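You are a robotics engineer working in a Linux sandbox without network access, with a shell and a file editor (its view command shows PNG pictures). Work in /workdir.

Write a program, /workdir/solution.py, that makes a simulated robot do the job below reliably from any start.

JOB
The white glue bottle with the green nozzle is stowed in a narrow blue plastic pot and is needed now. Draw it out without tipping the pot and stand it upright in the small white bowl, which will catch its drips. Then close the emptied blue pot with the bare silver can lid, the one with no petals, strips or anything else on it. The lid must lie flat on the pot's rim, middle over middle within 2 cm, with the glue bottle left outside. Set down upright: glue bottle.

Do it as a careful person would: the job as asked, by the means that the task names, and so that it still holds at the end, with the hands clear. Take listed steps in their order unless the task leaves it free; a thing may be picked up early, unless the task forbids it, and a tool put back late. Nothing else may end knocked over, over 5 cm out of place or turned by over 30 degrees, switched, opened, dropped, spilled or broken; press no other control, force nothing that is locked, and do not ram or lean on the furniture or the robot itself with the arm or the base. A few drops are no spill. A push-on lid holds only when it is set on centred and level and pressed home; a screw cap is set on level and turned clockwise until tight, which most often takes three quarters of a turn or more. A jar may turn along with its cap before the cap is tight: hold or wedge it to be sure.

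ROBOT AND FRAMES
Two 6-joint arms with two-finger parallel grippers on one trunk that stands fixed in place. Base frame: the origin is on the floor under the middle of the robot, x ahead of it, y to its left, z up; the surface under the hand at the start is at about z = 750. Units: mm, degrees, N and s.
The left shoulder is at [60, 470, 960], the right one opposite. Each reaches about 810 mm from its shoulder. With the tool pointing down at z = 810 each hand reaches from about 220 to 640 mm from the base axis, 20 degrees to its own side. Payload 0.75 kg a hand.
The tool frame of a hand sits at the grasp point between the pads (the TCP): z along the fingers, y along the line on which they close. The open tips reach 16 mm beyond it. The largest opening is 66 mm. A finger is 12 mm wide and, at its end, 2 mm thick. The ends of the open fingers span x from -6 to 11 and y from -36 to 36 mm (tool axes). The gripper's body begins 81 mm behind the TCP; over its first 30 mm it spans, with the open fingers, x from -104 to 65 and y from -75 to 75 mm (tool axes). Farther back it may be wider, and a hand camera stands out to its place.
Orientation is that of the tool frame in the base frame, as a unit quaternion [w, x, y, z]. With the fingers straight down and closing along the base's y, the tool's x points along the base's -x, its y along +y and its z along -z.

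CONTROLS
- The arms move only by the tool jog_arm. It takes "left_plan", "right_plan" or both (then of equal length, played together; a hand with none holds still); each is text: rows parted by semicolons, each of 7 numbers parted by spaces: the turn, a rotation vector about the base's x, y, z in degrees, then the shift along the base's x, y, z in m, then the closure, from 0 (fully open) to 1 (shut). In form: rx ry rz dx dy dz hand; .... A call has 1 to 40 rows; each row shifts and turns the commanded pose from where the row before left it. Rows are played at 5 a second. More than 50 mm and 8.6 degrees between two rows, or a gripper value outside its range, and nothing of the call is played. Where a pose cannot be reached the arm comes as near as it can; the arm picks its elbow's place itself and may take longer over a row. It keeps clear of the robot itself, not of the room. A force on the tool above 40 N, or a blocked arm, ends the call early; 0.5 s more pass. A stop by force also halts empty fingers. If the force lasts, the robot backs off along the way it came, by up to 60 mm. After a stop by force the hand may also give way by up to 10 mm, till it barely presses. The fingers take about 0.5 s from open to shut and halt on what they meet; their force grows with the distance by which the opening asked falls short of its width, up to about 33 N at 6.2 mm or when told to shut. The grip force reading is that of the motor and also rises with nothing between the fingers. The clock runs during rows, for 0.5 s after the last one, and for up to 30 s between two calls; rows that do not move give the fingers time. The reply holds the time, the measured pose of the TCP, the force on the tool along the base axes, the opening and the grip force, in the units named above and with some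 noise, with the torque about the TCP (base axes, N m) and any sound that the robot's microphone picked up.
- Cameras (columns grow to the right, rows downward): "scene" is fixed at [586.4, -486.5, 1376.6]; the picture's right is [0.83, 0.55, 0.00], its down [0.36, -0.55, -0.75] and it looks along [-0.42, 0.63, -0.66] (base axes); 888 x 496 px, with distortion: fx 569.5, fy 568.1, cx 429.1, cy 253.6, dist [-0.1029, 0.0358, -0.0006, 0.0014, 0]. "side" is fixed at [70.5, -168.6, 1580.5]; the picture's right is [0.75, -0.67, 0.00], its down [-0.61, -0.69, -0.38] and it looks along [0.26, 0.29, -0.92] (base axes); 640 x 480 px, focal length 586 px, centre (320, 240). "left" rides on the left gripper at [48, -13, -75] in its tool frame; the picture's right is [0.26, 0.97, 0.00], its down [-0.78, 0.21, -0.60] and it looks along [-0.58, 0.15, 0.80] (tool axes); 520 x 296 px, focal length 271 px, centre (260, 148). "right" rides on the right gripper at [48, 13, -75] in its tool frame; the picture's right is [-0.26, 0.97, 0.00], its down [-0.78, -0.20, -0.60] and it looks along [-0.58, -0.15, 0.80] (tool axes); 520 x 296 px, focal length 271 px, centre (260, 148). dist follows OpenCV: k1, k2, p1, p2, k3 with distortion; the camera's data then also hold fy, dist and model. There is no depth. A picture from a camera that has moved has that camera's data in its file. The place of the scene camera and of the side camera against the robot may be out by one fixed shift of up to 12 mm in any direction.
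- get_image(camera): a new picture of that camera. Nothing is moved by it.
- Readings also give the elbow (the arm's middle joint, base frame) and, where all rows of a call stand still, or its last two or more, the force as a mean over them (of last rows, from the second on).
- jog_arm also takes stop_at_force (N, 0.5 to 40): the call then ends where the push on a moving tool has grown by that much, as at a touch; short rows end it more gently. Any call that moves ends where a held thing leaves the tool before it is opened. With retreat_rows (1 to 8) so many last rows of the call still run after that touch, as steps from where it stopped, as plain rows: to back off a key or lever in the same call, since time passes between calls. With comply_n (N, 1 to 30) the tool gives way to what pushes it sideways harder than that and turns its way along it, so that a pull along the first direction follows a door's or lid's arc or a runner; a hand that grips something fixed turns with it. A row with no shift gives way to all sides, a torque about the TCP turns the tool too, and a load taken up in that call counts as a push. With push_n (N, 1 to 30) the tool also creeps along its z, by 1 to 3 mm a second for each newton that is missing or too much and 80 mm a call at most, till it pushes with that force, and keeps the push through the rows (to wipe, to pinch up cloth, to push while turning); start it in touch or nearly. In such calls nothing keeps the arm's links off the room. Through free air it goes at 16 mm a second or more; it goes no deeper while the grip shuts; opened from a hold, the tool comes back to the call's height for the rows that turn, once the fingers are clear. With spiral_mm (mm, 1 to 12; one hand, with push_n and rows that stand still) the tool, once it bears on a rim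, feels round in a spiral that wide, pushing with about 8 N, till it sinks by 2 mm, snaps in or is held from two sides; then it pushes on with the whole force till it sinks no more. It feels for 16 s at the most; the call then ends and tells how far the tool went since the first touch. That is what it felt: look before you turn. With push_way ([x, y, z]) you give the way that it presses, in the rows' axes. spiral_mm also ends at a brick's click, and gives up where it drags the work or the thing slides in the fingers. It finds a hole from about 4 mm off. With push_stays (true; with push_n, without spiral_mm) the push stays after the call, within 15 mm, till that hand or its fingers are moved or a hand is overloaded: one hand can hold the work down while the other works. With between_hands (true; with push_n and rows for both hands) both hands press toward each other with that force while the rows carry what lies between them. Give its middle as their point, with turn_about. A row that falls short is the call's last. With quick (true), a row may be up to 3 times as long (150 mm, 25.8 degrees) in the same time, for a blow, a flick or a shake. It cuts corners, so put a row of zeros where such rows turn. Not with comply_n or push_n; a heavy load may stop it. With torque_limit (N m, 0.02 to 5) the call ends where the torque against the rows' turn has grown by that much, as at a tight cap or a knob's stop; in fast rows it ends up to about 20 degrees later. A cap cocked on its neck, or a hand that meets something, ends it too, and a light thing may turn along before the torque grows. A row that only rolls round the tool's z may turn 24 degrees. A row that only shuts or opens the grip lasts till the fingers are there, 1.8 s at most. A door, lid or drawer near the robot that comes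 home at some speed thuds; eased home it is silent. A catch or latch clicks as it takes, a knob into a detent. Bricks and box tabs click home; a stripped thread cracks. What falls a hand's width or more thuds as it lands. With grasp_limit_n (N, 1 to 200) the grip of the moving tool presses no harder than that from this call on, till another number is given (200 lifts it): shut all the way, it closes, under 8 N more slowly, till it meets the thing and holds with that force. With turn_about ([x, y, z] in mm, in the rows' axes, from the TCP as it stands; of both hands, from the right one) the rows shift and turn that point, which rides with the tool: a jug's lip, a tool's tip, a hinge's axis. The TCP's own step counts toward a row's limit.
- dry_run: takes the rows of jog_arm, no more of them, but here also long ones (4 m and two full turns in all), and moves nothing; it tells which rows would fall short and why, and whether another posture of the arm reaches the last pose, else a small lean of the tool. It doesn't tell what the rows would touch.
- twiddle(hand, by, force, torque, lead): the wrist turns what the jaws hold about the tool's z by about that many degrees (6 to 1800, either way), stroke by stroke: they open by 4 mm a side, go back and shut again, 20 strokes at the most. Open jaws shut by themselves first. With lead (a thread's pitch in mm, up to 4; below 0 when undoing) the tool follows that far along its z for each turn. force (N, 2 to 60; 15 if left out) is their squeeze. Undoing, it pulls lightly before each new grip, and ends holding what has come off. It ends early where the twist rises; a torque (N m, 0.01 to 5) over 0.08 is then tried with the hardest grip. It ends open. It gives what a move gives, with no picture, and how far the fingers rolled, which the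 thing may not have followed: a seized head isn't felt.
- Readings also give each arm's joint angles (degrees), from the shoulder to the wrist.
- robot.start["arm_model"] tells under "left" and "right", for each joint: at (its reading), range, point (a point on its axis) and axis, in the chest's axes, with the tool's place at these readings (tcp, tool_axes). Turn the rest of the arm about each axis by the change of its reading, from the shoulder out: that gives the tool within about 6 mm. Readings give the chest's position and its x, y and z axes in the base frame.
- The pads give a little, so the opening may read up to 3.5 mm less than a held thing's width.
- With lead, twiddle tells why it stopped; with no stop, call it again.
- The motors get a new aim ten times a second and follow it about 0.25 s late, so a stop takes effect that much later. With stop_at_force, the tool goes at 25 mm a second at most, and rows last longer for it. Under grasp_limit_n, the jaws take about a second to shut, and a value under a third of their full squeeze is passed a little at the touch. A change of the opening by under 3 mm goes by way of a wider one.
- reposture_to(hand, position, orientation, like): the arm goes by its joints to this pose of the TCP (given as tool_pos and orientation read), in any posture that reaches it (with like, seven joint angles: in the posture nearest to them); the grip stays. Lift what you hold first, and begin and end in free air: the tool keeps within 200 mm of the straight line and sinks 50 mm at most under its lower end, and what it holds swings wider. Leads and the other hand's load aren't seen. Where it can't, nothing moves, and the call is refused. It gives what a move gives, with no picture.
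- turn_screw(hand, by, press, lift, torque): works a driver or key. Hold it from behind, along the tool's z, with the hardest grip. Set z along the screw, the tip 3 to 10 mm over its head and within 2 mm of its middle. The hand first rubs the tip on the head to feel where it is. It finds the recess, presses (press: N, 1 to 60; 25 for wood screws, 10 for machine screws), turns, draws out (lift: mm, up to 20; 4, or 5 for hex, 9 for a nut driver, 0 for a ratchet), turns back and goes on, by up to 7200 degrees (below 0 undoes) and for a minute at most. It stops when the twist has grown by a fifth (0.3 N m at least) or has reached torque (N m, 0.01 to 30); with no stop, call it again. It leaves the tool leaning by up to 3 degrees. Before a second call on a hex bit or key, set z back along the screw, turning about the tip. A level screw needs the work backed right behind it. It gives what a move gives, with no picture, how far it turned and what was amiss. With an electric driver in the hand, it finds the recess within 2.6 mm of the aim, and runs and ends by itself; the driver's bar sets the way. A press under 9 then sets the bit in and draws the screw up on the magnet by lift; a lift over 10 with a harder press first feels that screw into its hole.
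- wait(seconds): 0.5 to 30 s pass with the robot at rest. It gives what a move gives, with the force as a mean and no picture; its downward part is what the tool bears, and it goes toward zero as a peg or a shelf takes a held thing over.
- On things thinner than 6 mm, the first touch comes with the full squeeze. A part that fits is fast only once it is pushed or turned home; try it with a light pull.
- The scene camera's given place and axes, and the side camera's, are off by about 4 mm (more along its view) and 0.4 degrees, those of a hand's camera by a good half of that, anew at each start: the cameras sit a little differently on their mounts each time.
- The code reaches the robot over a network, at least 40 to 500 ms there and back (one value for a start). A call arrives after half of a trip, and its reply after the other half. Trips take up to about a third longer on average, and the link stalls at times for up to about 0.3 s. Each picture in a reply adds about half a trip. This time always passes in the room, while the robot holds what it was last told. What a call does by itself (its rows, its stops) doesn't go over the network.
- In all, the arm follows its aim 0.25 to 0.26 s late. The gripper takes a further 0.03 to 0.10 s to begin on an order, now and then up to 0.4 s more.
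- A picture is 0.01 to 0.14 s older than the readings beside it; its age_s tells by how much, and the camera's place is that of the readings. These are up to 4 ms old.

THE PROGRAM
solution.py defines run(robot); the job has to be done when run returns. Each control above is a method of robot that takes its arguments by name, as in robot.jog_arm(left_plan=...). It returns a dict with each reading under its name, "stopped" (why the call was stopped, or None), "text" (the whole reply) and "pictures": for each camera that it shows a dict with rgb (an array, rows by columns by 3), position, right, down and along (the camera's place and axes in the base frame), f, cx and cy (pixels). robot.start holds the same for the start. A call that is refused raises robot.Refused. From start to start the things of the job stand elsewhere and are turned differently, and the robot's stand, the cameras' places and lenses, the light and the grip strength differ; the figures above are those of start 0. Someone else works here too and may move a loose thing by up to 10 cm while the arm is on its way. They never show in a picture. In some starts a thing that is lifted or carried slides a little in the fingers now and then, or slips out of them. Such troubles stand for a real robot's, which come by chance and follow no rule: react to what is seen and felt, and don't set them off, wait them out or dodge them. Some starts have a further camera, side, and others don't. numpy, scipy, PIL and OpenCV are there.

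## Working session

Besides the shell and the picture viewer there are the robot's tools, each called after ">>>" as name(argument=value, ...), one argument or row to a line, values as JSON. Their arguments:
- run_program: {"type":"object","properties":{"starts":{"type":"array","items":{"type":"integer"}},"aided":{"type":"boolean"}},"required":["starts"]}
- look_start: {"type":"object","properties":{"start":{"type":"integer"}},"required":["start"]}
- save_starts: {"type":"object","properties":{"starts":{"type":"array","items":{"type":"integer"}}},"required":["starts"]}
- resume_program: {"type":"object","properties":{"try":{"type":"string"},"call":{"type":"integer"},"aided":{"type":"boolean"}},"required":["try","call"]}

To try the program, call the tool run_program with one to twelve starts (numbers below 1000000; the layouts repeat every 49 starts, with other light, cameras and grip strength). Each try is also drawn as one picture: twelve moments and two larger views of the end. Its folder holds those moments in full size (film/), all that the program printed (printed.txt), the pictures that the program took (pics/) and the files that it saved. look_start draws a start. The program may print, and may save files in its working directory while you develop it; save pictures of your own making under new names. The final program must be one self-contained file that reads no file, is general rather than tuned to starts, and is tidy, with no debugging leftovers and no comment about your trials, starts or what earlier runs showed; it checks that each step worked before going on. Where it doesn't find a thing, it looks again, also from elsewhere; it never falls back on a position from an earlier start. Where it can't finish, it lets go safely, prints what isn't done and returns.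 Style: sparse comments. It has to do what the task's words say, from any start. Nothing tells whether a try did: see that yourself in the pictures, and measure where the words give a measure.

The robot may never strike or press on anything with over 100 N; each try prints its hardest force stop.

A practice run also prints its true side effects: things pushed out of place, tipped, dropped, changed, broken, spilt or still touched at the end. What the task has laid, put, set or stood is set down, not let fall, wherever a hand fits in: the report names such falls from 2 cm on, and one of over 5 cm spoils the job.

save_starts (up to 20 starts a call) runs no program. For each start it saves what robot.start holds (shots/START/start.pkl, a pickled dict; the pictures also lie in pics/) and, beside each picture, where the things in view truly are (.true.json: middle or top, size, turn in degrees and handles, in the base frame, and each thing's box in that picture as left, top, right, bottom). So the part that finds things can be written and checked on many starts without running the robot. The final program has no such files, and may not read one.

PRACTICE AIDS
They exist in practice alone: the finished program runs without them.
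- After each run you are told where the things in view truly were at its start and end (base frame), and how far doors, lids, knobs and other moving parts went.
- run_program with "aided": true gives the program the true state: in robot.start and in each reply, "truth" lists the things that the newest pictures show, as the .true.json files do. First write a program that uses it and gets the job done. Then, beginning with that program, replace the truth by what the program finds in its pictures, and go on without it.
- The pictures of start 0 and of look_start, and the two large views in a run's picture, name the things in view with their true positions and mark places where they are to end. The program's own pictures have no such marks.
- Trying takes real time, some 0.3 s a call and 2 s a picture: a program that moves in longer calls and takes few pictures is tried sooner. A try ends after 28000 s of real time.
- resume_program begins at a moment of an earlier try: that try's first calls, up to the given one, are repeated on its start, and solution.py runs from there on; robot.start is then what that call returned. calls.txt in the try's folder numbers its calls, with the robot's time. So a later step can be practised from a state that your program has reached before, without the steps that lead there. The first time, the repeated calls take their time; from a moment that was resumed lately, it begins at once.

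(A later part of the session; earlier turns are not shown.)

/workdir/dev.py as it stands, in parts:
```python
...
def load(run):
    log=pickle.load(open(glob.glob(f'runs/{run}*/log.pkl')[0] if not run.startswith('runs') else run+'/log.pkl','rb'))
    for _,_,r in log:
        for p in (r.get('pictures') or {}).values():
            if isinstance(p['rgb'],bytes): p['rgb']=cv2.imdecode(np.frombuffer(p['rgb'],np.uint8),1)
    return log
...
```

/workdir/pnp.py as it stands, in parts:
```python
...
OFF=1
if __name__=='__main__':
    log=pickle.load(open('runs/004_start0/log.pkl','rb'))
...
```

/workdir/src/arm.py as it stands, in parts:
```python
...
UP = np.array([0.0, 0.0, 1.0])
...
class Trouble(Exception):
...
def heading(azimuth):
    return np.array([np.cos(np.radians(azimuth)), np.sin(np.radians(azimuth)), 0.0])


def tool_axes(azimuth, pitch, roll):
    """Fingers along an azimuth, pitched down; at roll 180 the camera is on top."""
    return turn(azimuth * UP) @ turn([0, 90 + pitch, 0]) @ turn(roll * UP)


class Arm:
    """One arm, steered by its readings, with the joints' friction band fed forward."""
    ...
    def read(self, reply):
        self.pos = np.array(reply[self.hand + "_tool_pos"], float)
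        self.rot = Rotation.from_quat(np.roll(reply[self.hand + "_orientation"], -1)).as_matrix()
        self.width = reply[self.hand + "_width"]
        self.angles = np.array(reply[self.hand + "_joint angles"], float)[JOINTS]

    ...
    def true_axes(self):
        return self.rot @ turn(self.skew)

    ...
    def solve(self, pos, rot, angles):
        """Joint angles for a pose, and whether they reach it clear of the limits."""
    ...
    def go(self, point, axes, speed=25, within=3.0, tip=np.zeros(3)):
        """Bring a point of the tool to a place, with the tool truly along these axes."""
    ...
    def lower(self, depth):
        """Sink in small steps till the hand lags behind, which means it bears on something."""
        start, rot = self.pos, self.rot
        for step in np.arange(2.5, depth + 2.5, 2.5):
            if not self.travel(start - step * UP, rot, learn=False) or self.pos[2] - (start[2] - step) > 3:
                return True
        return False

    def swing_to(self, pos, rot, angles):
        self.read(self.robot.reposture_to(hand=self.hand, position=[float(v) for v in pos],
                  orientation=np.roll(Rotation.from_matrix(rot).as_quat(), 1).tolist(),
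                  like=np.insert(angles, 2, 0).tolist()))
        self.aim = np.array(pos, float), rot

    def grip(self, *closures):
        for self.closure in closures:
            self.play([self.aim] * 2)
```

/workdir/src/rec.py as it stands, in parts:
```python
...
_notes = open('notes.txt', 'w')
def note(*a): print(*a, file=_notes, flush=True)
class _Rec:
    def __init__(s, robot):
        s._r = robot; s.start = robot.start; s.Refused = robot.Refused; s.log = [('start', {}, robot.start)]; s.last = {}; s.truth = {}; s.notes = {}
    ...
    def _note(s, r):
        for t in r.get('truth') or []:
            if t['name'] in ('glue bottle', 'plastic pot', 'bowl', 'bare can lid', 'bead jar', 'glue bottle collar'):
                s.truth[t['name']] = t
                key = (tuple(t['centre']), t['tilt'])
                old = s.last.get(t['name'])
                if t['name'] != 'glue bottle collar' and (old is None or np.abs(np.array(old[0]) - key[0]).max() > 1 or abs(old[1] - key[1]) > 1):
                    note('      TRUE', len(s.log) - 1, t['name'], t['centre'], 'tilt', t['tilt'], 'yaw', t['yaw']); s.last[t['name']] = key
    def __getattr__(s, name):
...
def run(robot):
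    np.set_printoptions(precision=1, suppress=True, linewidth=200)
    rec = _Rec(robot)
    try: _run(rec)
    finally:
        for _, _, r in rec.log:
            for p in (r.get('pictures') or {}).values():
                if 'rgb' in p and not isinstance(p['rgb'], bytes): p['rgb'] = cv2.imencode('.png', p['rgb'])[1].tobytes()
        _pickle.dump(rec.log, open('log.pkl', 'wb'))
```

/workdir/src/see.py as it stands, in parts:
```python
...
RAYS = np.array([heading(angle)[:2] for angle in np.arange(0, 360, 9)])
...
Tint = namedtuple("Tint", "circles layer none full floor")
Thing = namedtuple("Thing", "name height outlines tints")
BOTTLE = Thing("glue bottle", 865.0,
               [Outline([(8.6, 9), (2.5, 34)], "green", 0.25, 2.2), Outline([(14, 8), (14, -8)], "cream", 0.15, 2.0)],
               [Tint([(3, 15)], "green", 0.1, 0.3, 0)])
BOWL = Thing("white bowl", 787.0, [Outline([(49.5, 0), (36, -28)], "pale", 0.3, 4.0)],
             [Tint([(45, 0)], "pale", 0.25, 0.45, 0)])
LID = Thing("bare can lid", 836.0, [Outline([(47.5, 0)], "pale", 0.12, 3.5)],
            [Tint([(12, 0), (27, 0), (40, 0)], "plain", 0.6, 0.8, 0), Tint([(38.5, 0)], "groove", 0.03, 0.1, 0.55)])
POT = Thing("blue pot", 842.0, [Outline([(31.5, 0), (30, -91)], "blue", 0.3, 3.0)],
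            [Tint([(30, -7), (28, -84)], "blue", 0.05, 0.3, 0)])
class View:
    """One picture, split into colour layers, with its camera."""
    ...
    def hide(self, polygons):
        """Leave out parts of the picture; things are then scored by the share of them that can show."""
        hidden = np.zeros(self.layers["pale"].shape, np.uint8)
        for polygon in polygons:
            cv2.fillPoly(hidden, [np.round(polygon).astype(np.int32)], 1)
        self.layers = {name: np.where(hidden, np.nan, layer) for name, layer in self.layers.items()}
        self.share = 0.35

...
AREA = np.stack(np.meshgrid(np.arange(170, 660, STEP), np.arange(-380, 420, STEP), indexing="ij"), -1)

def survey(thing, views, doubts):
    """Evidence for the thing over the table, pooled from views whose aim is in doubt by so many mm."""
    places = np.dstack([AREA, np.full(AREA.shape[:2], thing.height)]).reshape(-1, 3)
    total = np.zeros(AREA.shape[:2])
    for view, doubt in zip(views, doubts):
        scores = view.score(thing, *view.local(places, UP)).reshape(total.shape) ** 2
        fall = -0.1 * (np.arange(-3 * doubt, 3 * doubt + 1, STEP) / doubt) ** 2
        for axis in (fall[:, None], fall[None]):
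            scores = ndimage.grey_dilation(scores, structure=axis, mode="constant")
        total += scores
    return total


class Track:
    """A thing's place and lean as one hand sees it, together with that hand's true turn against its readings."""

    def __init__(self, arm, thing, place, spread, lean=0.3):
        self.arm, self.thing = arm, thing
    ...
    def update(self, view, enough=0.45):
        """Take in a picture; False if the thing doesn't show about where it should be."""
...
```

```bash
cd /workdir; cat > src/job.py <<'E'


EYE = np.array([48.0, -13.0, -75.0])
PAD = np.array([2.5, 0.0, 8.0])
TIPS = np.array([3.0, 0.0, 16.0])
FOOT, BOWL_DEPTH, PINCH = 111.0, 30.0, 34.0
STATIONS = [(400, 60, 1040), (310, 230, 1040), (360, -110, 1040), (480, 200, 1040)]
FINGERS = [[(0, 105), (224, 70), (208, 150), (180, 296), (0, 296)],
           [(296, 82), (420, 145), (520, 160), (520, 296), (290, 296), (286, 160)],
           (258, 112) + 52 * RAYS]
HAND = np.array([(x, y, z) for z in (-81, -111) for x, y in ((-25, -75), (25, -75), (0, -75), (-104, -25), (-65, -25), (65, -25))]
                + [(65, -15, -55), (35, -15, -55), (0, -30, 0), (0, -50, -40)]
                + [(x, y, z) for z in (-150, -200) for x, y in ((-40, 0), (0, -40), (40, 0))], float)


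def bearing(place):
    """Azimuth of a place from the left shoulder."""
    return np.degrees(np.arctan2(place[1] - 470, place[0] - 60))


def facing(place):
    return tool_axes(bearing(place) + 15, 55, 180)


def apart(one, other):
    return np.linalg.norm((one - other)[..., :2], axis=-1)


def clearance(points, obstacles):
    """The least gap between points and upright cylinders, each given as place, radius and top."""
    return min(np.maximum(apart(points, place) - radius, points[..., 2] - top).min() for place, radius, top in obstacles)


class Job:
    def __init__(self, robot):
        self.robot = robot
        self.left, self.right = Arm(robot, "left"), Arm(robot, "right")
        self.fixed = [camera for camera in ("scene", "side") if camera in robot.start["pictures"]]
        self.places = {}
        self.collar = self.foot = None

    @property
    def has_bottle(self):
        return self.left.closure == 1 and self.left.width > 15

    @property
    def has_lid(self):
        return self.right.closure == 1 and self.right.width > 0.2

    def look(self, camera):
        view = View(self.robot.get_image(camera=camera)["pictures"][camera])
        if camera == "left" and self.has_bottle:
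            view.hide(FINGERS)
        return view

    def confirm(self, track):
        if not track.update(self.look(track.arm.hand)):
            raise Trouble("the %s was lost from sight" % track.thing.name)

    def approach(self, track, offset, axes, tip, within):
        """Line a point of the tool up with a tracked thing, looking anew after each move."""
        arm = track.arm
        for _ in range(6):
            arm.go(track.place + offset, axes, 12, within / 2, tip)
            self.confirm(track)
            note("  miss", arm.pos + arm.true_axes @ tip - track.place - offset)  #D
            if np.linalg.norm(arm.pos + arm.true_axes @ tip - track.place - offset) < within:
                return
        raise Trouble("the hand won't line up with the %s" % track.thing.name)

    def park(self):
        self.right.go(np.array([330.0, -380, 1050]), tool_axes(20, 90, 0), 40, 20)

    def get_ready(self):
        self.park()
        place = np.array(STATIONS[0], float)
        self.left.swing_to(place, facing(place), [46, 30, 60, -14, 53, -150])

    def survey(self, station):
        place = np.array(station, float)
        self.left.rise(place[2] - 50)
        self.left.go(place, facing(place), 35, 20)
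        return [self.look(camera) for camera in [*self.fixed, "left"]]

    def locate(self, thing, inspect):
        """Look closely where the thing was last seen, then wherever views of the whole table suggest it."""
        track = inspect(thing, self.places[thing.name]) if thing.name in self.places else None
        for station in STATIONS:
            if track:
                break
            evidence = pooled(thing, self.survey(station))
            for _ in range(2):
                guess = likeliest(thing, evidence)
                note("guess", thing.name, guess, "%.2f" % evidence.max())  #D
                track = inspect(thing, guess)
                evidence[apart(AREA, guess[:2]) < 50] = 0
                if track or evidence.max() < 0.25:
                    break
        if not track:
            raise Trouble("the %s can't be found" % thing.name)
        self.places[thing.name] = track.place
        return track

    def inspect_from_above(self, thing, guess):
        arm, azimuth = self.left, bearing(guess) + 15
        spot = guess - 55 * heading(azimuth) + 90 * heading(azimuth + 90)
        spot[2] = 985
        if not arm.reaches(spot, facing(guess)):
            return None
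        arm.rise(spot[2])
        arm.go(spot, facing(guess), 25, 10)
        track = Track(arm, thing, guess, [20, 20, 8], thing.lean)
        return track if track.update(self.look("left")) and abs(track.place[2] - thing.height) < 25 else None

    def take_bottle(self, bottle):
        arm, axes = self.left, facing(bottle.place)
        for height, within in ((110, 10), (55, 6), (22, 3), (0, 2)):
            self.approach(bottle, height * UP, axes, PAD, within)
        self.collar = arm.true_axes.T @ (bottle.place - arm.pos)
        self.foot = self.collar - FOOT * arm.true_axes.T @ bottle.axis
        self.places[BOTTLE.name] = bottle.place
        note("grip", self.collar, self.foot, bottle.axis * 57)  #D
        arm.grip(0.4, 1)
        if not 22 < arm.width < 31:
            arm.grip(0)
            raise Trouble("the fingers missed the bottle's collar")
        arm.go(arm.pos + 115 * UP, arm.true_axes, 4, 10)
        note("lifted", arm.width)  #D

    def set_bottle(self, bowl):
        arm, axes = self.left, facing(bowl.place)
        arm.go(np.r_[bowl.place[:2], (arm.pos + arm.true_axes @ self.foot)[2]], axes, 20, 10, self.foot)
        bowl = Track(arm, BOWL, bowl.place, [10, 10, 8])
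        for height, within in ((22, 5), (-10, 3)):
            self.approach(bowl, height * UP, axes, self.foot, within)
        if not arm.lower(45) or not self.has_bottle:
            raise Trouble("the bottle didn't come to rest in the bowl")
        note("down", arm.pos + arm.true_axes @ self.foot - bowl.place)  #D
        self.places[BOWL.name] = bowl.place
        self.places[BOTTLE.name] = bowl.place + (FOOT - BOWL_DEPTH) * UP
        arm.grip(0.5, 0)

    def stands_in_bowl(self, bottle):
        """Judged from one picture, which has to show the bowl round the bottle's foot."""
        bowl = Track(self.left, BOWL, bottle.place - (FOOT - BOWL_DEPTH) * UP, [8, 8, 5])
        found = bowl.update(self.look("left"), 0.6)
        note("stands", found, bottle.place - bowl.place, bottle.axis * 57)  #D
        return found and apart(bottle.place, bowl.place) < 16

    def stand_bottle(self):
        for attempt in range(8):
            try:
                if not self.has_bottle:
                    self.left.grip(0)
                    bottle = self.locate(BOTTLE, self.inspect_from_above)
                    if self.stands_in_bowl(bottle):
                        return
                    self.take_bottle(bottle)
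                self.set_bottle(self.locate(BOWL, self.inspect_from_above))
            except Trouble as trouble:
                note("TROUBLE", trouble)  #D
                last = trouble
        raise last

    def watch_pot(self, thing, guess):
        """Settle the left hand's camera where it sees the pot and the room above it."""
        arm, azimuth = self.left, bearing(guess)
        axes = tool_axes(azimuth + 8, 30, 180)
        spot = lambda place: place - 175 * heading(azimuth) + 215 * UP
        if not arm.reaches(spot(guess) - axes @ EYE, axes):
            return None
        arm.rise(975)
        pot = Track(arm, thing, guess, [20, 20, 8])
        for offset in (40 * UP - 40 * heading(azimuth), 0):
            arm.go(spot(pot.place) + offset, axes, 25, 8, EYE)
            if not pot.update(self.look("left"), 0.4):
                return None
        return pot

    def lid_over(self, pot, offset, spread):
        """The lid as the watching camera sees it near this offset from the pot's rim, or None."""
        view = self.look("left")
        self.left.skew_doubt = 0.05
        lid = Track(self.left, LID, pot.place + offset, spread, 5)
        return lid if lid.update(view) else None

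    def inspect_lid(self, thing, guess):
        arm, axes = self.right, tool_axes(75, 5, 90)
        spot = guess - 104 * heading(75) + 70 * heading(165) + 97 * UP - axes @ TIPS
        if not arm.reaches(spot, axes, LEVEL_ARM):
            return None
        arm.rise(spot[2])
        arm.swing_to(spot, axes, LEVEL_ARM)
        lid = Track(arm, thing, guess, [20, 20, 10])
        return lid if lid.update(self.look("right"), 0.55) and abs(lid.place[2] - thing.height) < 25 else None

    def take_lid(self, lid):
        arm, axes = self.right, tool_axes(75, 5, 90)
        grasp = 7 * UP - PINCH * heading(75)
        arm.grip(0.5)
        for back, aside, up, within in ((50, 45, 45, 10), (35, 30, 18, 5), (26, 0, 0, 3)):
            self.approach(lid, grasp - back * heading(75) + aside * heading(165) + up * UP, axes, TIPS, within)
        arm.go(lid.place + grasp, axes, 6, 2, TIPS)
        note("pinch", arm.pos + arm.true_axes @ TIPS - lid.place - grasp)  #D
        arm.grip(0.8, 1, 1)
        if not self.has_lid:
            arm.grip(0.5)
            arm.go(lid.place + grasp - 30 * heading(75), axes, 10, 5, TIPS)
            raise Trouble("the fingers missed the lid")
        self.places[LID.name] = lid.place

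    def plan_carry(self, start, goal):
        """The lowest carrying height and the handiest azimuth that keep lid and hand clear of the other things."""
        arm, best = self.right, None
        jar, bowl = self.places[LID.name], self.places[BOWL.name]
        obstacles = [(jar, 28, LID.height), (bowl, 50, BOWL.height), (bowl, 28, BOTTLE.height), (bowl, 12, BOTTLE.height + 40)]
        shape = np.r_[HAND, (TIPS + [0, 0, PINCH]) + 47.5 * np.insert(RAYS[::3], 1, 0, axis=1)] - TIPS - [0, 0, PINCH]
        for azimuth in range(40, 125, 10):
            axes = tool_axes(azimuth, 3, 90)
            if not arm.reaches(goal - axes @ (TIPS + [0, 0, PINCH]), axes):
                continue
            low = clearance(np.array([goal, goal - 30 * heading(azimuth)])[:, None] + shape @ axes.T, obstacles)
            for height in (45, 100, 165):
                path = [start + part * (goal - start) + height * UP + shape @ tool_axes(75 + part * (azimuth - 75), 4, 90).T
                        for part in np.linspace(0.1, 1, 10)]
                merit = min(low, clearance(np.array(path), obstacles), 35) - 0.1 * abs(azimuth - 85) - 0.03 * height
                if best is None or merit > best[0]:
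                    best = merit, azimuth, height
        if best is None:
            raise Trouble("the pot is out of the right hand's reach")
        note("plan", best)  #D
        return best[1:]

    def set_lid(self, pot):
        arm, middle = self.right, TIPS + [0, 0, PINCH]
        start = arm.pos + arm.true_axes @ middle
        goal = np.r_[pot.place[:2], self.places[LID.name][2] + POT.height - LID.height]
        azimuth, height = self.plan_carry(np.r_[start[:2], goal[2]], goal)
        axes, wanted = tool_axes(azimuth, 3, 90), -6 * heading(azimuth)
        arm.go(np.r_[start[:2], goal[2] + height], arm.true_axes, 8, 10, middle)
        arm.go(goal + wanted + height * UP, axes, 15, 8, middle)
        arm.go(goal + wanted + 45 * UP, axes, 15, 8, middle)
        offset, spread = wanted + 45 * UP, [18, 18, 10]
        for height, within in ((45, 8), (24, 4), (11, 2.5)):
            for _ in range(6):
                miss, before = wanted + height * UP - offset, arm.pos
                arm.go(arm.pos + miss, axes, 10, 1.5)
                lid = self.lid_over(pot, offset + arm.pos - before, spread)
                if not lid:
                    raise Trouble("the lid doesn't show above the pot")
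                offset, spread = lid.place - pot.place, [4, 4, 3]
                note("  offset", offset, lid.axis * 57)  #D
                if apart(offset, wanted) < within:
                    break
        if not arm.lower(35) or not self.has_lid:
            raise Trouble("the lid didn't come to rest on the pot")
        note("lid down")  #D
        arm.grip(0.8, 0.5)
        arm.go(arm.pos - 32 * heading(azimuth), arm.true_axes, 8, 5)
        arm.rise(arm.pos[2] + 110)

    def closes_pot(self, pot):
        lid = self.lid_over(pot, np.zeros(3), [8, 8, 3])
        note("closes", lid and (lid.place - pot.place, lid.axis * 57))  #D
        return bool(lid) and apart(lid.place, pot.place) < 15 and abs(lid.place[2] - pot.place[2]) < 10

    def close_pot(self):
        for attempt in range(3):
            try:
                if not self.has_lid:
                    lid = self.locate(LID, self.inspect_lid)
                pot = self.locate(POT, self.watch_pot)
                if not self.has_lid:
                    self.take_lid(lid)
                self.set_lid(pot)
                if self.closes_pot(pot):
                    return
                last = Trouble("the lid doesn't lie on the pot")
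            except Trouble as trouble:
                note("TROUBLE", trouble)  #D
                last = trouble
        raise last

    def work(self):
        self.get_ready()
        views = self.survey(STATIONS[0])
        for thing in (BOTTLE, BOWL, LID, POT):
            evidence = pooled(thing, views)
            self.places[thing.name] = likeliest(thing, evidence)
            note("survey", thing.name, self.places[thing.name], "%.2f" % evidence.max(), "next %.2f" % evidence[apart(AREA, self.places[thing.name][:2]) > 80].max())  #D
        self.stand_bottle()
        self.close_pot()


LEVEL_ARM = [10, 33, 125, -80, -79, 100]


def run(robot):
    job = Job(robot)
    try:
        job.work()
    except (Trouble, robot.Refused) as trouble:
        print("Not done:", trouble)
E
python - <<'E'
import re
s=open('/workdir/src/arm.py').read()
s=s.replace('''    def swing_to(self, pos, rot, angles):
        self.read(''','''    def rise(self, height):
        if self.pos[2] < height - 15:
            self.go(np.r_[self.pos[:2], height], self.true_axes, 15, 15)

    def reaches(self, pos, rot, posture=None):
        return self.solve(pos, rot, self.angles if posture is None else np.array(posture, float))[1]

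    def swing_to(self, pos, rot, posture):
        angles = self.solve(pos, rot, np.array(posture, float))[0]
        self.read(''')
open('/workdir/src/arm.py','w').write(s)
s=open('/workdir/src/see.py').read()
s=s.replace('"name height outlines tints")','"name height lean outlines tints")')
s=s.replace('865.0,\n','865.0, 1.0,\n').replace('787.0, [','787.0, 0.3, [').replace('836.0, [','836.0, 0.3, [').replace('842.0, [','842.0, 0.3, [')
s=s.replace('''def survey(thing, views, doubts):
    """Evidence for the thing over the table, pooled from views whose aim is in doubt by so many mm."""''','''def pooled(thing, views):
    """Evidence for the thing over the table. The last view is a hand's, whose aim is the most in doubt."""''')
s=s.replace('zip(views, doubts):','zip(views, [10] * (len(views) - 1) + [25]):')
s=s.replace('''    return total

''','''    return total


def likeliest(thing, evidence):
    return np.r_[AREA[np.unravel_index(evidence.argmax(), evidence.shape)], thing.height]

''')
open('/workdir/src/see.py','w').write(s)
E
cat > build.sh <<'E'
cd /workdir; cat src/arm.py src/see.py src/job.py src/rec.py > solution.py; python -m py_compile solution.py
E
sh build.sh
```

```text
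(no output)
```

>>> run_program(
  starts=[6,7],
  aided=true,
)

```text
start 6: the program ran to its end; ended at 200 s after 97 calls; force stops 0; side effects: none; picture: runs/011_start6/film.png
truly, at the start (base frame, mm): glue bottle middle [520.0, 40.0, 812.0], turned -90.0 degrees; bead bowl top [377.0, -26.0, 757.0], turned -108.0 degrees; bare can lid middle [430.0, -160.0, 836.0], turned -90.0 degrees; plastic pot middle [520.0, 40.0, 796.0], turned -90.0 degrees; glue nozzle middle [520.0, 40.0, 883.0], turned to 180.0 degrees (shut 0.0, open 180.0); glue bottle collar middle [520.0, 40.0, 865.0], turned -90.0 degrees; bowl middle [377.0, -26.0, 769.0], turned -108.0 degrees; bead jar middle [430.0, -160.0, 792.0], turned -90.0 degrees; paper rose middle [651.0, 120.0, 802.0], turned -90.0 degrees; hot glue stick middle [581.0, 388.0, 884.0], slid to 0.0 (shut 0.0, open 44.0); paper scrap middle [674.0, 150.0, 790.0]; glue gun switch middle [621.0, 395.0, 907.0], slid to 0.0 (shut 0.0, open 12.0); paper scrap middle [692.0, 125.0, 790.0]; tassel stand middle [722.0, 117.0, 838.0], turned -90.0 degrees; paper sheet middle [633.0, -99.0, 750.0]; paper rose middle [716.0, -4.0, 801.0], turned -90.0 degrees
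truly, at the end (base frame, mm): glue bottle middle [379.0, -31.0, 815.0], turned -94.0 degrees; bead bowl top [377.0, -27.0, 757.0], turned -108.0 degrees; bare can lid middle [518.0, 32.0, 843.0], turned -74.0 degrees; plastic pot middle [521.0, 38.0, 796.0], turned -87.0 degrees; glue nozzle middle [379.0, -31.0, 886.0], turned to 180.0 degrees (shut 0.0, open 180.0); glue bottle collar middle [379.0, -31.0, 868.0], turned -94.0 degrees; bead jar middle [430.0, -160.0, 792.0], turned -90.0 degrees; paper sheet middle [633.0, -99.0, 750.0]; bowl middle [377.0, -27.0, 769.0], turned -108.0 degrees; paper rose middle [716.0, -4.0, 801.0], turned -90.0 degrees; paper rose middle [651.0, 120.0, 802.0], turned -90.0 degrees; can lid with two petals middle [709.0, -169.0, 791.0], turned -90.0 degrees; pencil middle [747.0, -40.0, 793.0], turned 68.0 degrees; paper petal middle [744.0, -144.0, 801.0]; tassel stand middle [722.0, 117.0, 838.0], turned -90.0 degrees; paper scrap middle [692.0, 125.0, 790.0]
truly, parts that move: glue nozzle turns from 0 (shut) to 180 (open) degrees: 180 at the start, 180 to 180 on the way, 180 at the end; hot glue stick slides from 0 (shut) to 44 (open) mm: 0 at the start, 0 to 0 on the way, 0 at the end; glue gun switch slides from 0 (shut) to 12 (open) mm: 0 at the start, 0 to 0 on the way, 0 at the end

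start 7: the program ran to its end; ended at 160 s after 93 calls; force stops 0; side effects: none; picture: runs/011_start7/film.png
truly, at the start (base frame, mm): glue bottle middle [470.0, -10.0, 812.0], turned -90.0 degrees; bead bowl top [262.0, -92.0, 757.0], turned -100.0 degrees; bare can lid middle [380.0, -210.0, 836.0], turned -90.0 degrees; plastic pot middle [470.0, -10.0, 796.0], turned -90.0 degrees; bead jar middle [380.0, -210.0, 792.0], turned -90.0 degrees; glue nozzle middle [470.0, -10.0, 883.0], turned to 180.0 degrees (shut 0.0, open 180.0); glue bottle collar middle [470.0, -10.0, 865.0], turned -90.0 degrees; paper sheet middle [570.0, -320.0, 751.0]; bowl middle [262.0, -92.0, 769.0], turned -100.0 degrees; can lid with two petals middle [660.0, -219.0, 791.0], turned -90.0 degrees; ruler middle [685.0, -304.0, 791.0], turned -121.0 degrees; paper sheet middle [583.0, -149.0, 750.0]; paper strip middle [707.0, -329.0, 792.0]; paper petal middle [703.0, -216.0, 802.0]; paper petal middle [694.0, -194.0, 801.0]; paper strip middle [730.0, -364.0, 792.0]
truly, at the end (base frame, mm): glue bottle middle [265.0, -94.0, 815.0], turned -95.0 degrees; bead bowl top [262.0, -92.0, 757.0], turned -100.0 degrees; bare can lid middle [473.0, -14.0, 843.0], turned -65.0 degrees; plastic pot middle [472.0, -8.0, 796.0], turned -91.0 degrees; paper sheet middle [583.0, -149.0, 750.0]; bead jar middle [380.0, -210.0, 792.0], turned -90.0 degrees; glue nozzle middle [265.0, -94.0, 886.0], turned to 180.0 degrees (shut 0.0, open 180.0); paper rose middle [666.0, -54.0, 801.0], turned -90.0 degrees; glue bottle collar middle [265.0, -94.0, 868.0], turned -95.0 degrees; paper rose middle [601.0, 70.0, 802.0], turned -90.0 degrees; pencil middle [697.0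, -90.0, 793.0], turned 68.0 degrees; can lid with two petals middle [660.0, -219.0, 791.0], turned -90.0 degrees; paper petal middle [694.0, -194.0, 801.0]; tassel stand middle [672.0, 67.0, 838.0], turned -90.0 degrees; paper scrap middle [642.0, 75.0, 790.0]; paper scrap middle [722.0, -123.0, 790.0]
truly, parts that move: glue nozzle turns from 0 (shut) to 180 (open) degrees: 180 at the start, 180 to 180 on the way, 180 at the end; hot glue stick slides from 0 (shut) to 44 (open) mm: 0 at the start, 0 to 0 on the way, 0 at the end
```

```bash
cd /workdir; cut -c1-130 runs/011_start6/notes.txt | grep -v "TRUE.*\(jar\|lid\)" | sed 's/  */ /g' | head -120
```

```text
 TRUE 0 glue bottle [520.0, 40.0, 812.0] tilt 0 yaw -90.0
 TRUE 0 plastic pot [520.0, 40.0, 796.0] tilt 0 yaw -90.0
 TRUE 0 bowl [377.0, -26.0, 769.0] tilt 0 yaw -108.0
survey glue bottle [526. 44. 865.] 0.78 next -0.01
survey white bowl [378. -20. 787.] 2.49 next 0.80
survey bare can lid [ 434. -156. 836.] 2.04 next 1.11
survey blue pot [526. 44. 842.] 0.09 next -0.01
 see left glue bottle 0.60 [522.2 42.6 874.3 0.6 0.2 -1. 3.1 -0.9] way 0
 see left white bowl 0.10 [537.6 37.4 793.5 0. -0. -3.6 -2.9 1. ] way 0
stands False [ 0. 0. 81.] [ 0.2 -0.6 57. ]
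 see left glue bottle 0.71 [523.8 40.3 868.7 0.9 0.2 -0.5 3.2 -1.2] way 106
 miss [-2. 1.7 2.8]
 see left glue bottle 0.71 [520.9 43.6 863.5 1.3 0.7 0.2 1.8 -0.4] way 60
 miss [ 1.7 -3.2 3.1]
 see left glue bottle 0.70 [520.2 43.8 860.7 1.2 0.7 0.5 1.3 -0.2] way 37
 miss [0.1 0.5 2.3]
 see left glue bottle 0.83 [519.9 43.8 861.1 1.1 0.5 0.4 0.6 -0.2] way 25
 miss [-0.1 -0.1 -1.2]
grip [ 3.3 -0.1 7. ] [-60.3 -1.7 98. ] [ 0.5 -1.1 57. ]
 TRUE 20 glue bottle [525.0, 38.0, 812.0] tilt 4 yaw -80.0
 TRUE 20 plastic pot [521.0, 38.0, 796.0] tilt 1 yaw -88.0
 TRUE 21 glue bottle [523.0, 40.0, 925.0] tilt 4 yaw -80.0
lifted 25.9
 TRUE 22 glue bottle [403.0, 75.0, 928.0] tilt 3 yaw -94.0
 see left white bowl 0.77 [379.9 -21.5 788.3 0. 0. 0.4 0.6 -0.1] way 0
 TRUE 24 glue bottle [380.0, -26.0, 928.0] tilt 4 yaw -93.0
 TRUE 25 glue bottle [380.0, -27.0, 868.0] tilt 4 yaw -94.0
 TRUE 27 glue bottle [381.0, -29.0, 872.0] tilt 4 yaw -94.0
 see left white bowl 0.61 [379.6 -21.8 790.5 -0. -0. 0.5 0.6 -0.1] way 56
 miss [ 0.4 1. -2.4]
 TRUE 29 glue bottle [380.0, -28.0, 840.0] tilt 4 yaw -93.0
 TRUE 30 glue bottle [380.0, -29.0, 842.0] tilt 4 yaw -93.0
 see left white bowl 0.86 [378.8 -21.7 788.6 -0. 0. 0.4 0.4 -0.1] way 30
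 miss [-0.3 1.3 1.6]
 TRUE 32 glue bottle [380.0, -28.0, 838.0] tilt 4 yaw -93.0
 TRUE 33 glue bottle [379.0, -27.0, 836.0] tilt 4 yaw -93.0
 TRUE 34 glue bottle [379.0, -28.0, 834.0] tilt 4 yaw -94.0
 TRUE 35 glue bottle [379.0, -27.0, 830.0] tilt 3 yaw -94.0
 TRUE 37 glue bottle [379.0, -27.0, 825.0] tilt 3 yaw -93.0
 TRUE 38 glue bottle [380.0, -30.0, 826.0] tilt 4 yaw -93.0
 TRUE 39 glue bottle [380.0, -30.0, 823.0] tilt 4 yaw -93.0
 TRUE 40 glue bottle [378.0, -27.0, 817.0] tilt 4 yaw -93.0
 TRUE 41 glue bottle [380.0, -28.0, 816.0] tilt 4 yaw -93.0
 TRUE 43 glue bottle [381.0, -30.0, 815.0] tilt 3 yaw -94.0
down [ 1.5 -0.7 -34.4]
 TRUE 44 glue bottle [379.0, -30.0, 815.0] tilt 1 yaw -94.0
 see left glue bottle 0.53 [379.5 -30.4 871.6 0.4 -0. -0.8 1.4 -0.8] way 0
 see left white bowl 0.63 [379.7 -26.2 792.2 -0. 0. -0.5 1.3 -0.7] way 0
stands True [-0.2 -4.2 79.4] [-0. -0.4 57. ]
 see right bare can lid 0.74 [ 430.2 -165. 836.4 0. -0. 0.8 0.2 0.4] way 0
 see left blue pot 0.60 [519.2 38.9 848.5 0. -0. -0.5 0.8 -1.4] way 80
 see left blue pot 0.63 [518.5 41. 848.6 0. -0. -0.3 0.6 -1.5] way 50
 see right bare can lid 0.73 [ 430. -164.2 837.3 0. -0. 0.4 0.3 0.8] way 50
 miss [-1.3 -0.6 -0.5]
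 see right bare can lid 0.80 [ 430.2 -164.5 837.9 0. -0. 0.3 0.1 0.9] way 35
 miss [-1.7 0.9 -1.6]
 see right bare can lid 0.55 [ 429.9 -164.1 838.5 0. -0. 0.3 0.4 0.8] way 37
 miss [ 0.4 -0.3 -0.9]
pinch [ 0.7 -0.3 -0.7]
plan (np.float64(-1.8051830439852203), 90, 100)
 see left bare can lid 0.73 [515.5 43.1 889. -5.2 -1.1 -0.3 0.6 -1.5] way 0
 offset [-3.1 2.1 40.4] [-1.1 5.2 56.8]
 see left bare can lid 0.66 [518.8 34. 889.6 -6.2 -0.4 -0.3 0.5 -1.5] way 0
 offset [ 0.3 -7.1 41. ] [-0.4 6.1 56.7]
 see left bare can lid 0.68 [520.3 34.9 871.4 -5.7 -2. -0.3 0.5 -1.5] way 0
 offset [ 1.7 -6.1 22.8] [-2. 5.7 56.7]
 see left bare can lid 0.58 [517.2 34.5 859.9 -4.4 -1.6 -0.3 0.5 -1.5] way 0
 offset [-1.3 -6.6 11.3] [-1.6 4.3 56.8]
lid down
 see left bare can lid 0.62 [516.9 36. 847.6 -1.2 -1.1 -0.3 0.5 -1.5] way 0
closes (array([-1.6, -5. , -1. ]), array([-1. , 1.2, 57. ]))
```

View /workdir/runs/011_start6/film.png

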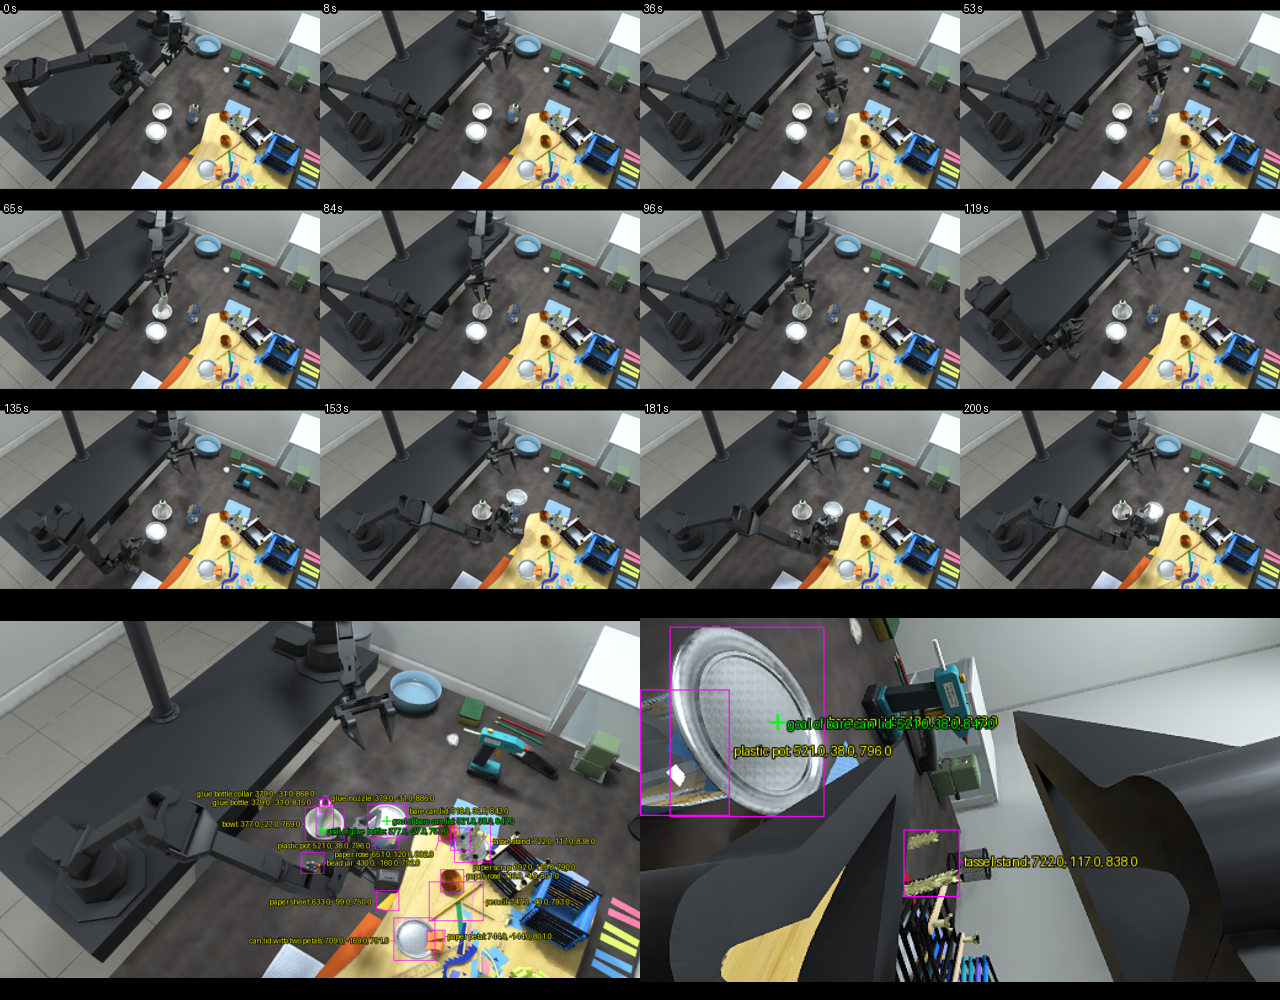

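```bash
cd /workdir; python - <<'E'
s=open('src/rec.py').read()
s=s.replace("def note(*a): print(*a, file=_notes, flush=True)","""def note(*a):
    print('#%d' % (len(_REC[0].log) - 1) if _REC else '', *a, file=_notes, flush=True)
_REC = []""")
s=s.replace("rec = _Rec(robot)\n","rec = _Rec(robot); _REC.append(rec)\n")
s=s.replace("note('      TRUE', len(s.log) - 1, ","note('      TRUE', ")
open('src/rec.py','w').write(s)
E
cat > rep.py <<'E'
"""compact report of runs: python rep.py 012 [more]"""
import sys,re,glob,pickle,numpy as np
np.set_printoptions(precision=0,suppress=True,linewidth=200)
def truths(log):
    T={};out=[]
    for n,k,r in log:
        for t in r.get('truth') or []: T[t['name']]=t
        out.append(dict(T))
    return out
I=lambda v:'('+','.join('%d'%round(x) for x in v)+')'
def rep(run):
    log=pickle.load(open(run+'/log.pkl','rb'));TT=truths(log);notes=open(run+'/notes.txt').read().split('\n')
    c=lambda i,n:np.array(TT[i][n]['centre'],float)
    out=run.split('start')[-1].rjust(3);mins={}
    aided='glue bottle' in TT[-1]
    for l in notes:
        m=re.match(r'#(\d+) +(\S+)(.*)',l)
        if not m: continue
        i,w,rest=int(m[1]),m[2],m[3]
        if w=='see':
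            q=re.match(r' (\w+) (.*?) (\d\.\d\d)',rest);mins.setdefault(q[1][0]+q[2].split()[-1],[]).append(float(q[3]))
        if w in('TROUBLE','STOP','guess','SOUND'): out+=f' [{i} {w}{rest[:45]}]'
        if not aided: continue
        if w=='grip': out+=f" grip dcol{I(c(i+2,'glue bottle collar')-c(i,'glue bottle collar'))} t{TT[i+2]['glue bottle']['tilt']}"
        if w=='lifted': out+=f" lift t{TT[i]['glue bottle']['tilt']}"
        if w=='down':
            col,b=c(i,'glue bottle collar'),c(i,'glue bottle');out+=f" foot{I((col+(b-col)*111/53-c(i,'bowl'))[:2])}"
    if aided:
        e=len(log)-1;T=TT[e]
        out+=f" END bot{I(c(e,'glue bottle')-c(e,'bowl'))}t{T['glue bottle']['tilt']} lid{I(c(e,'bare can lid')-c(e,'plastic pot'))}t{T['bare can lid']['tilt']}"
        for n in('plastic pot','bowl','bead jar'):
            first=next(t[n] for t in TT if n in t);d=np.linalg.norm(c(e,n)-first['centre']);y=(T[n]['yaw']-first['yaw']+180)%360-180
            if d>5 or abs(y)>8 or T[n]['tilt']>2: out+=f" {n.split()[-1]}:{d:.0f}mm,{y:.0f}deg,t{T[n]['tilt']}"
    out+=' | '+' '.join(f'{k}{sorted(v)[1 if k=="lbowl" and len(v)>1 else 0]:.2f}'.replace('0.','.') for k,v in mins.items())
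    print(out)
if __name__=='__main__':
  for p in sys.argv[1:]:
    for run in sorted(glob.glob(f'runs/{p}*'),key=lambda r:int(r.split('start')[-1])): rep(run)
E
sh build.sh
```

```text
(no output)
```

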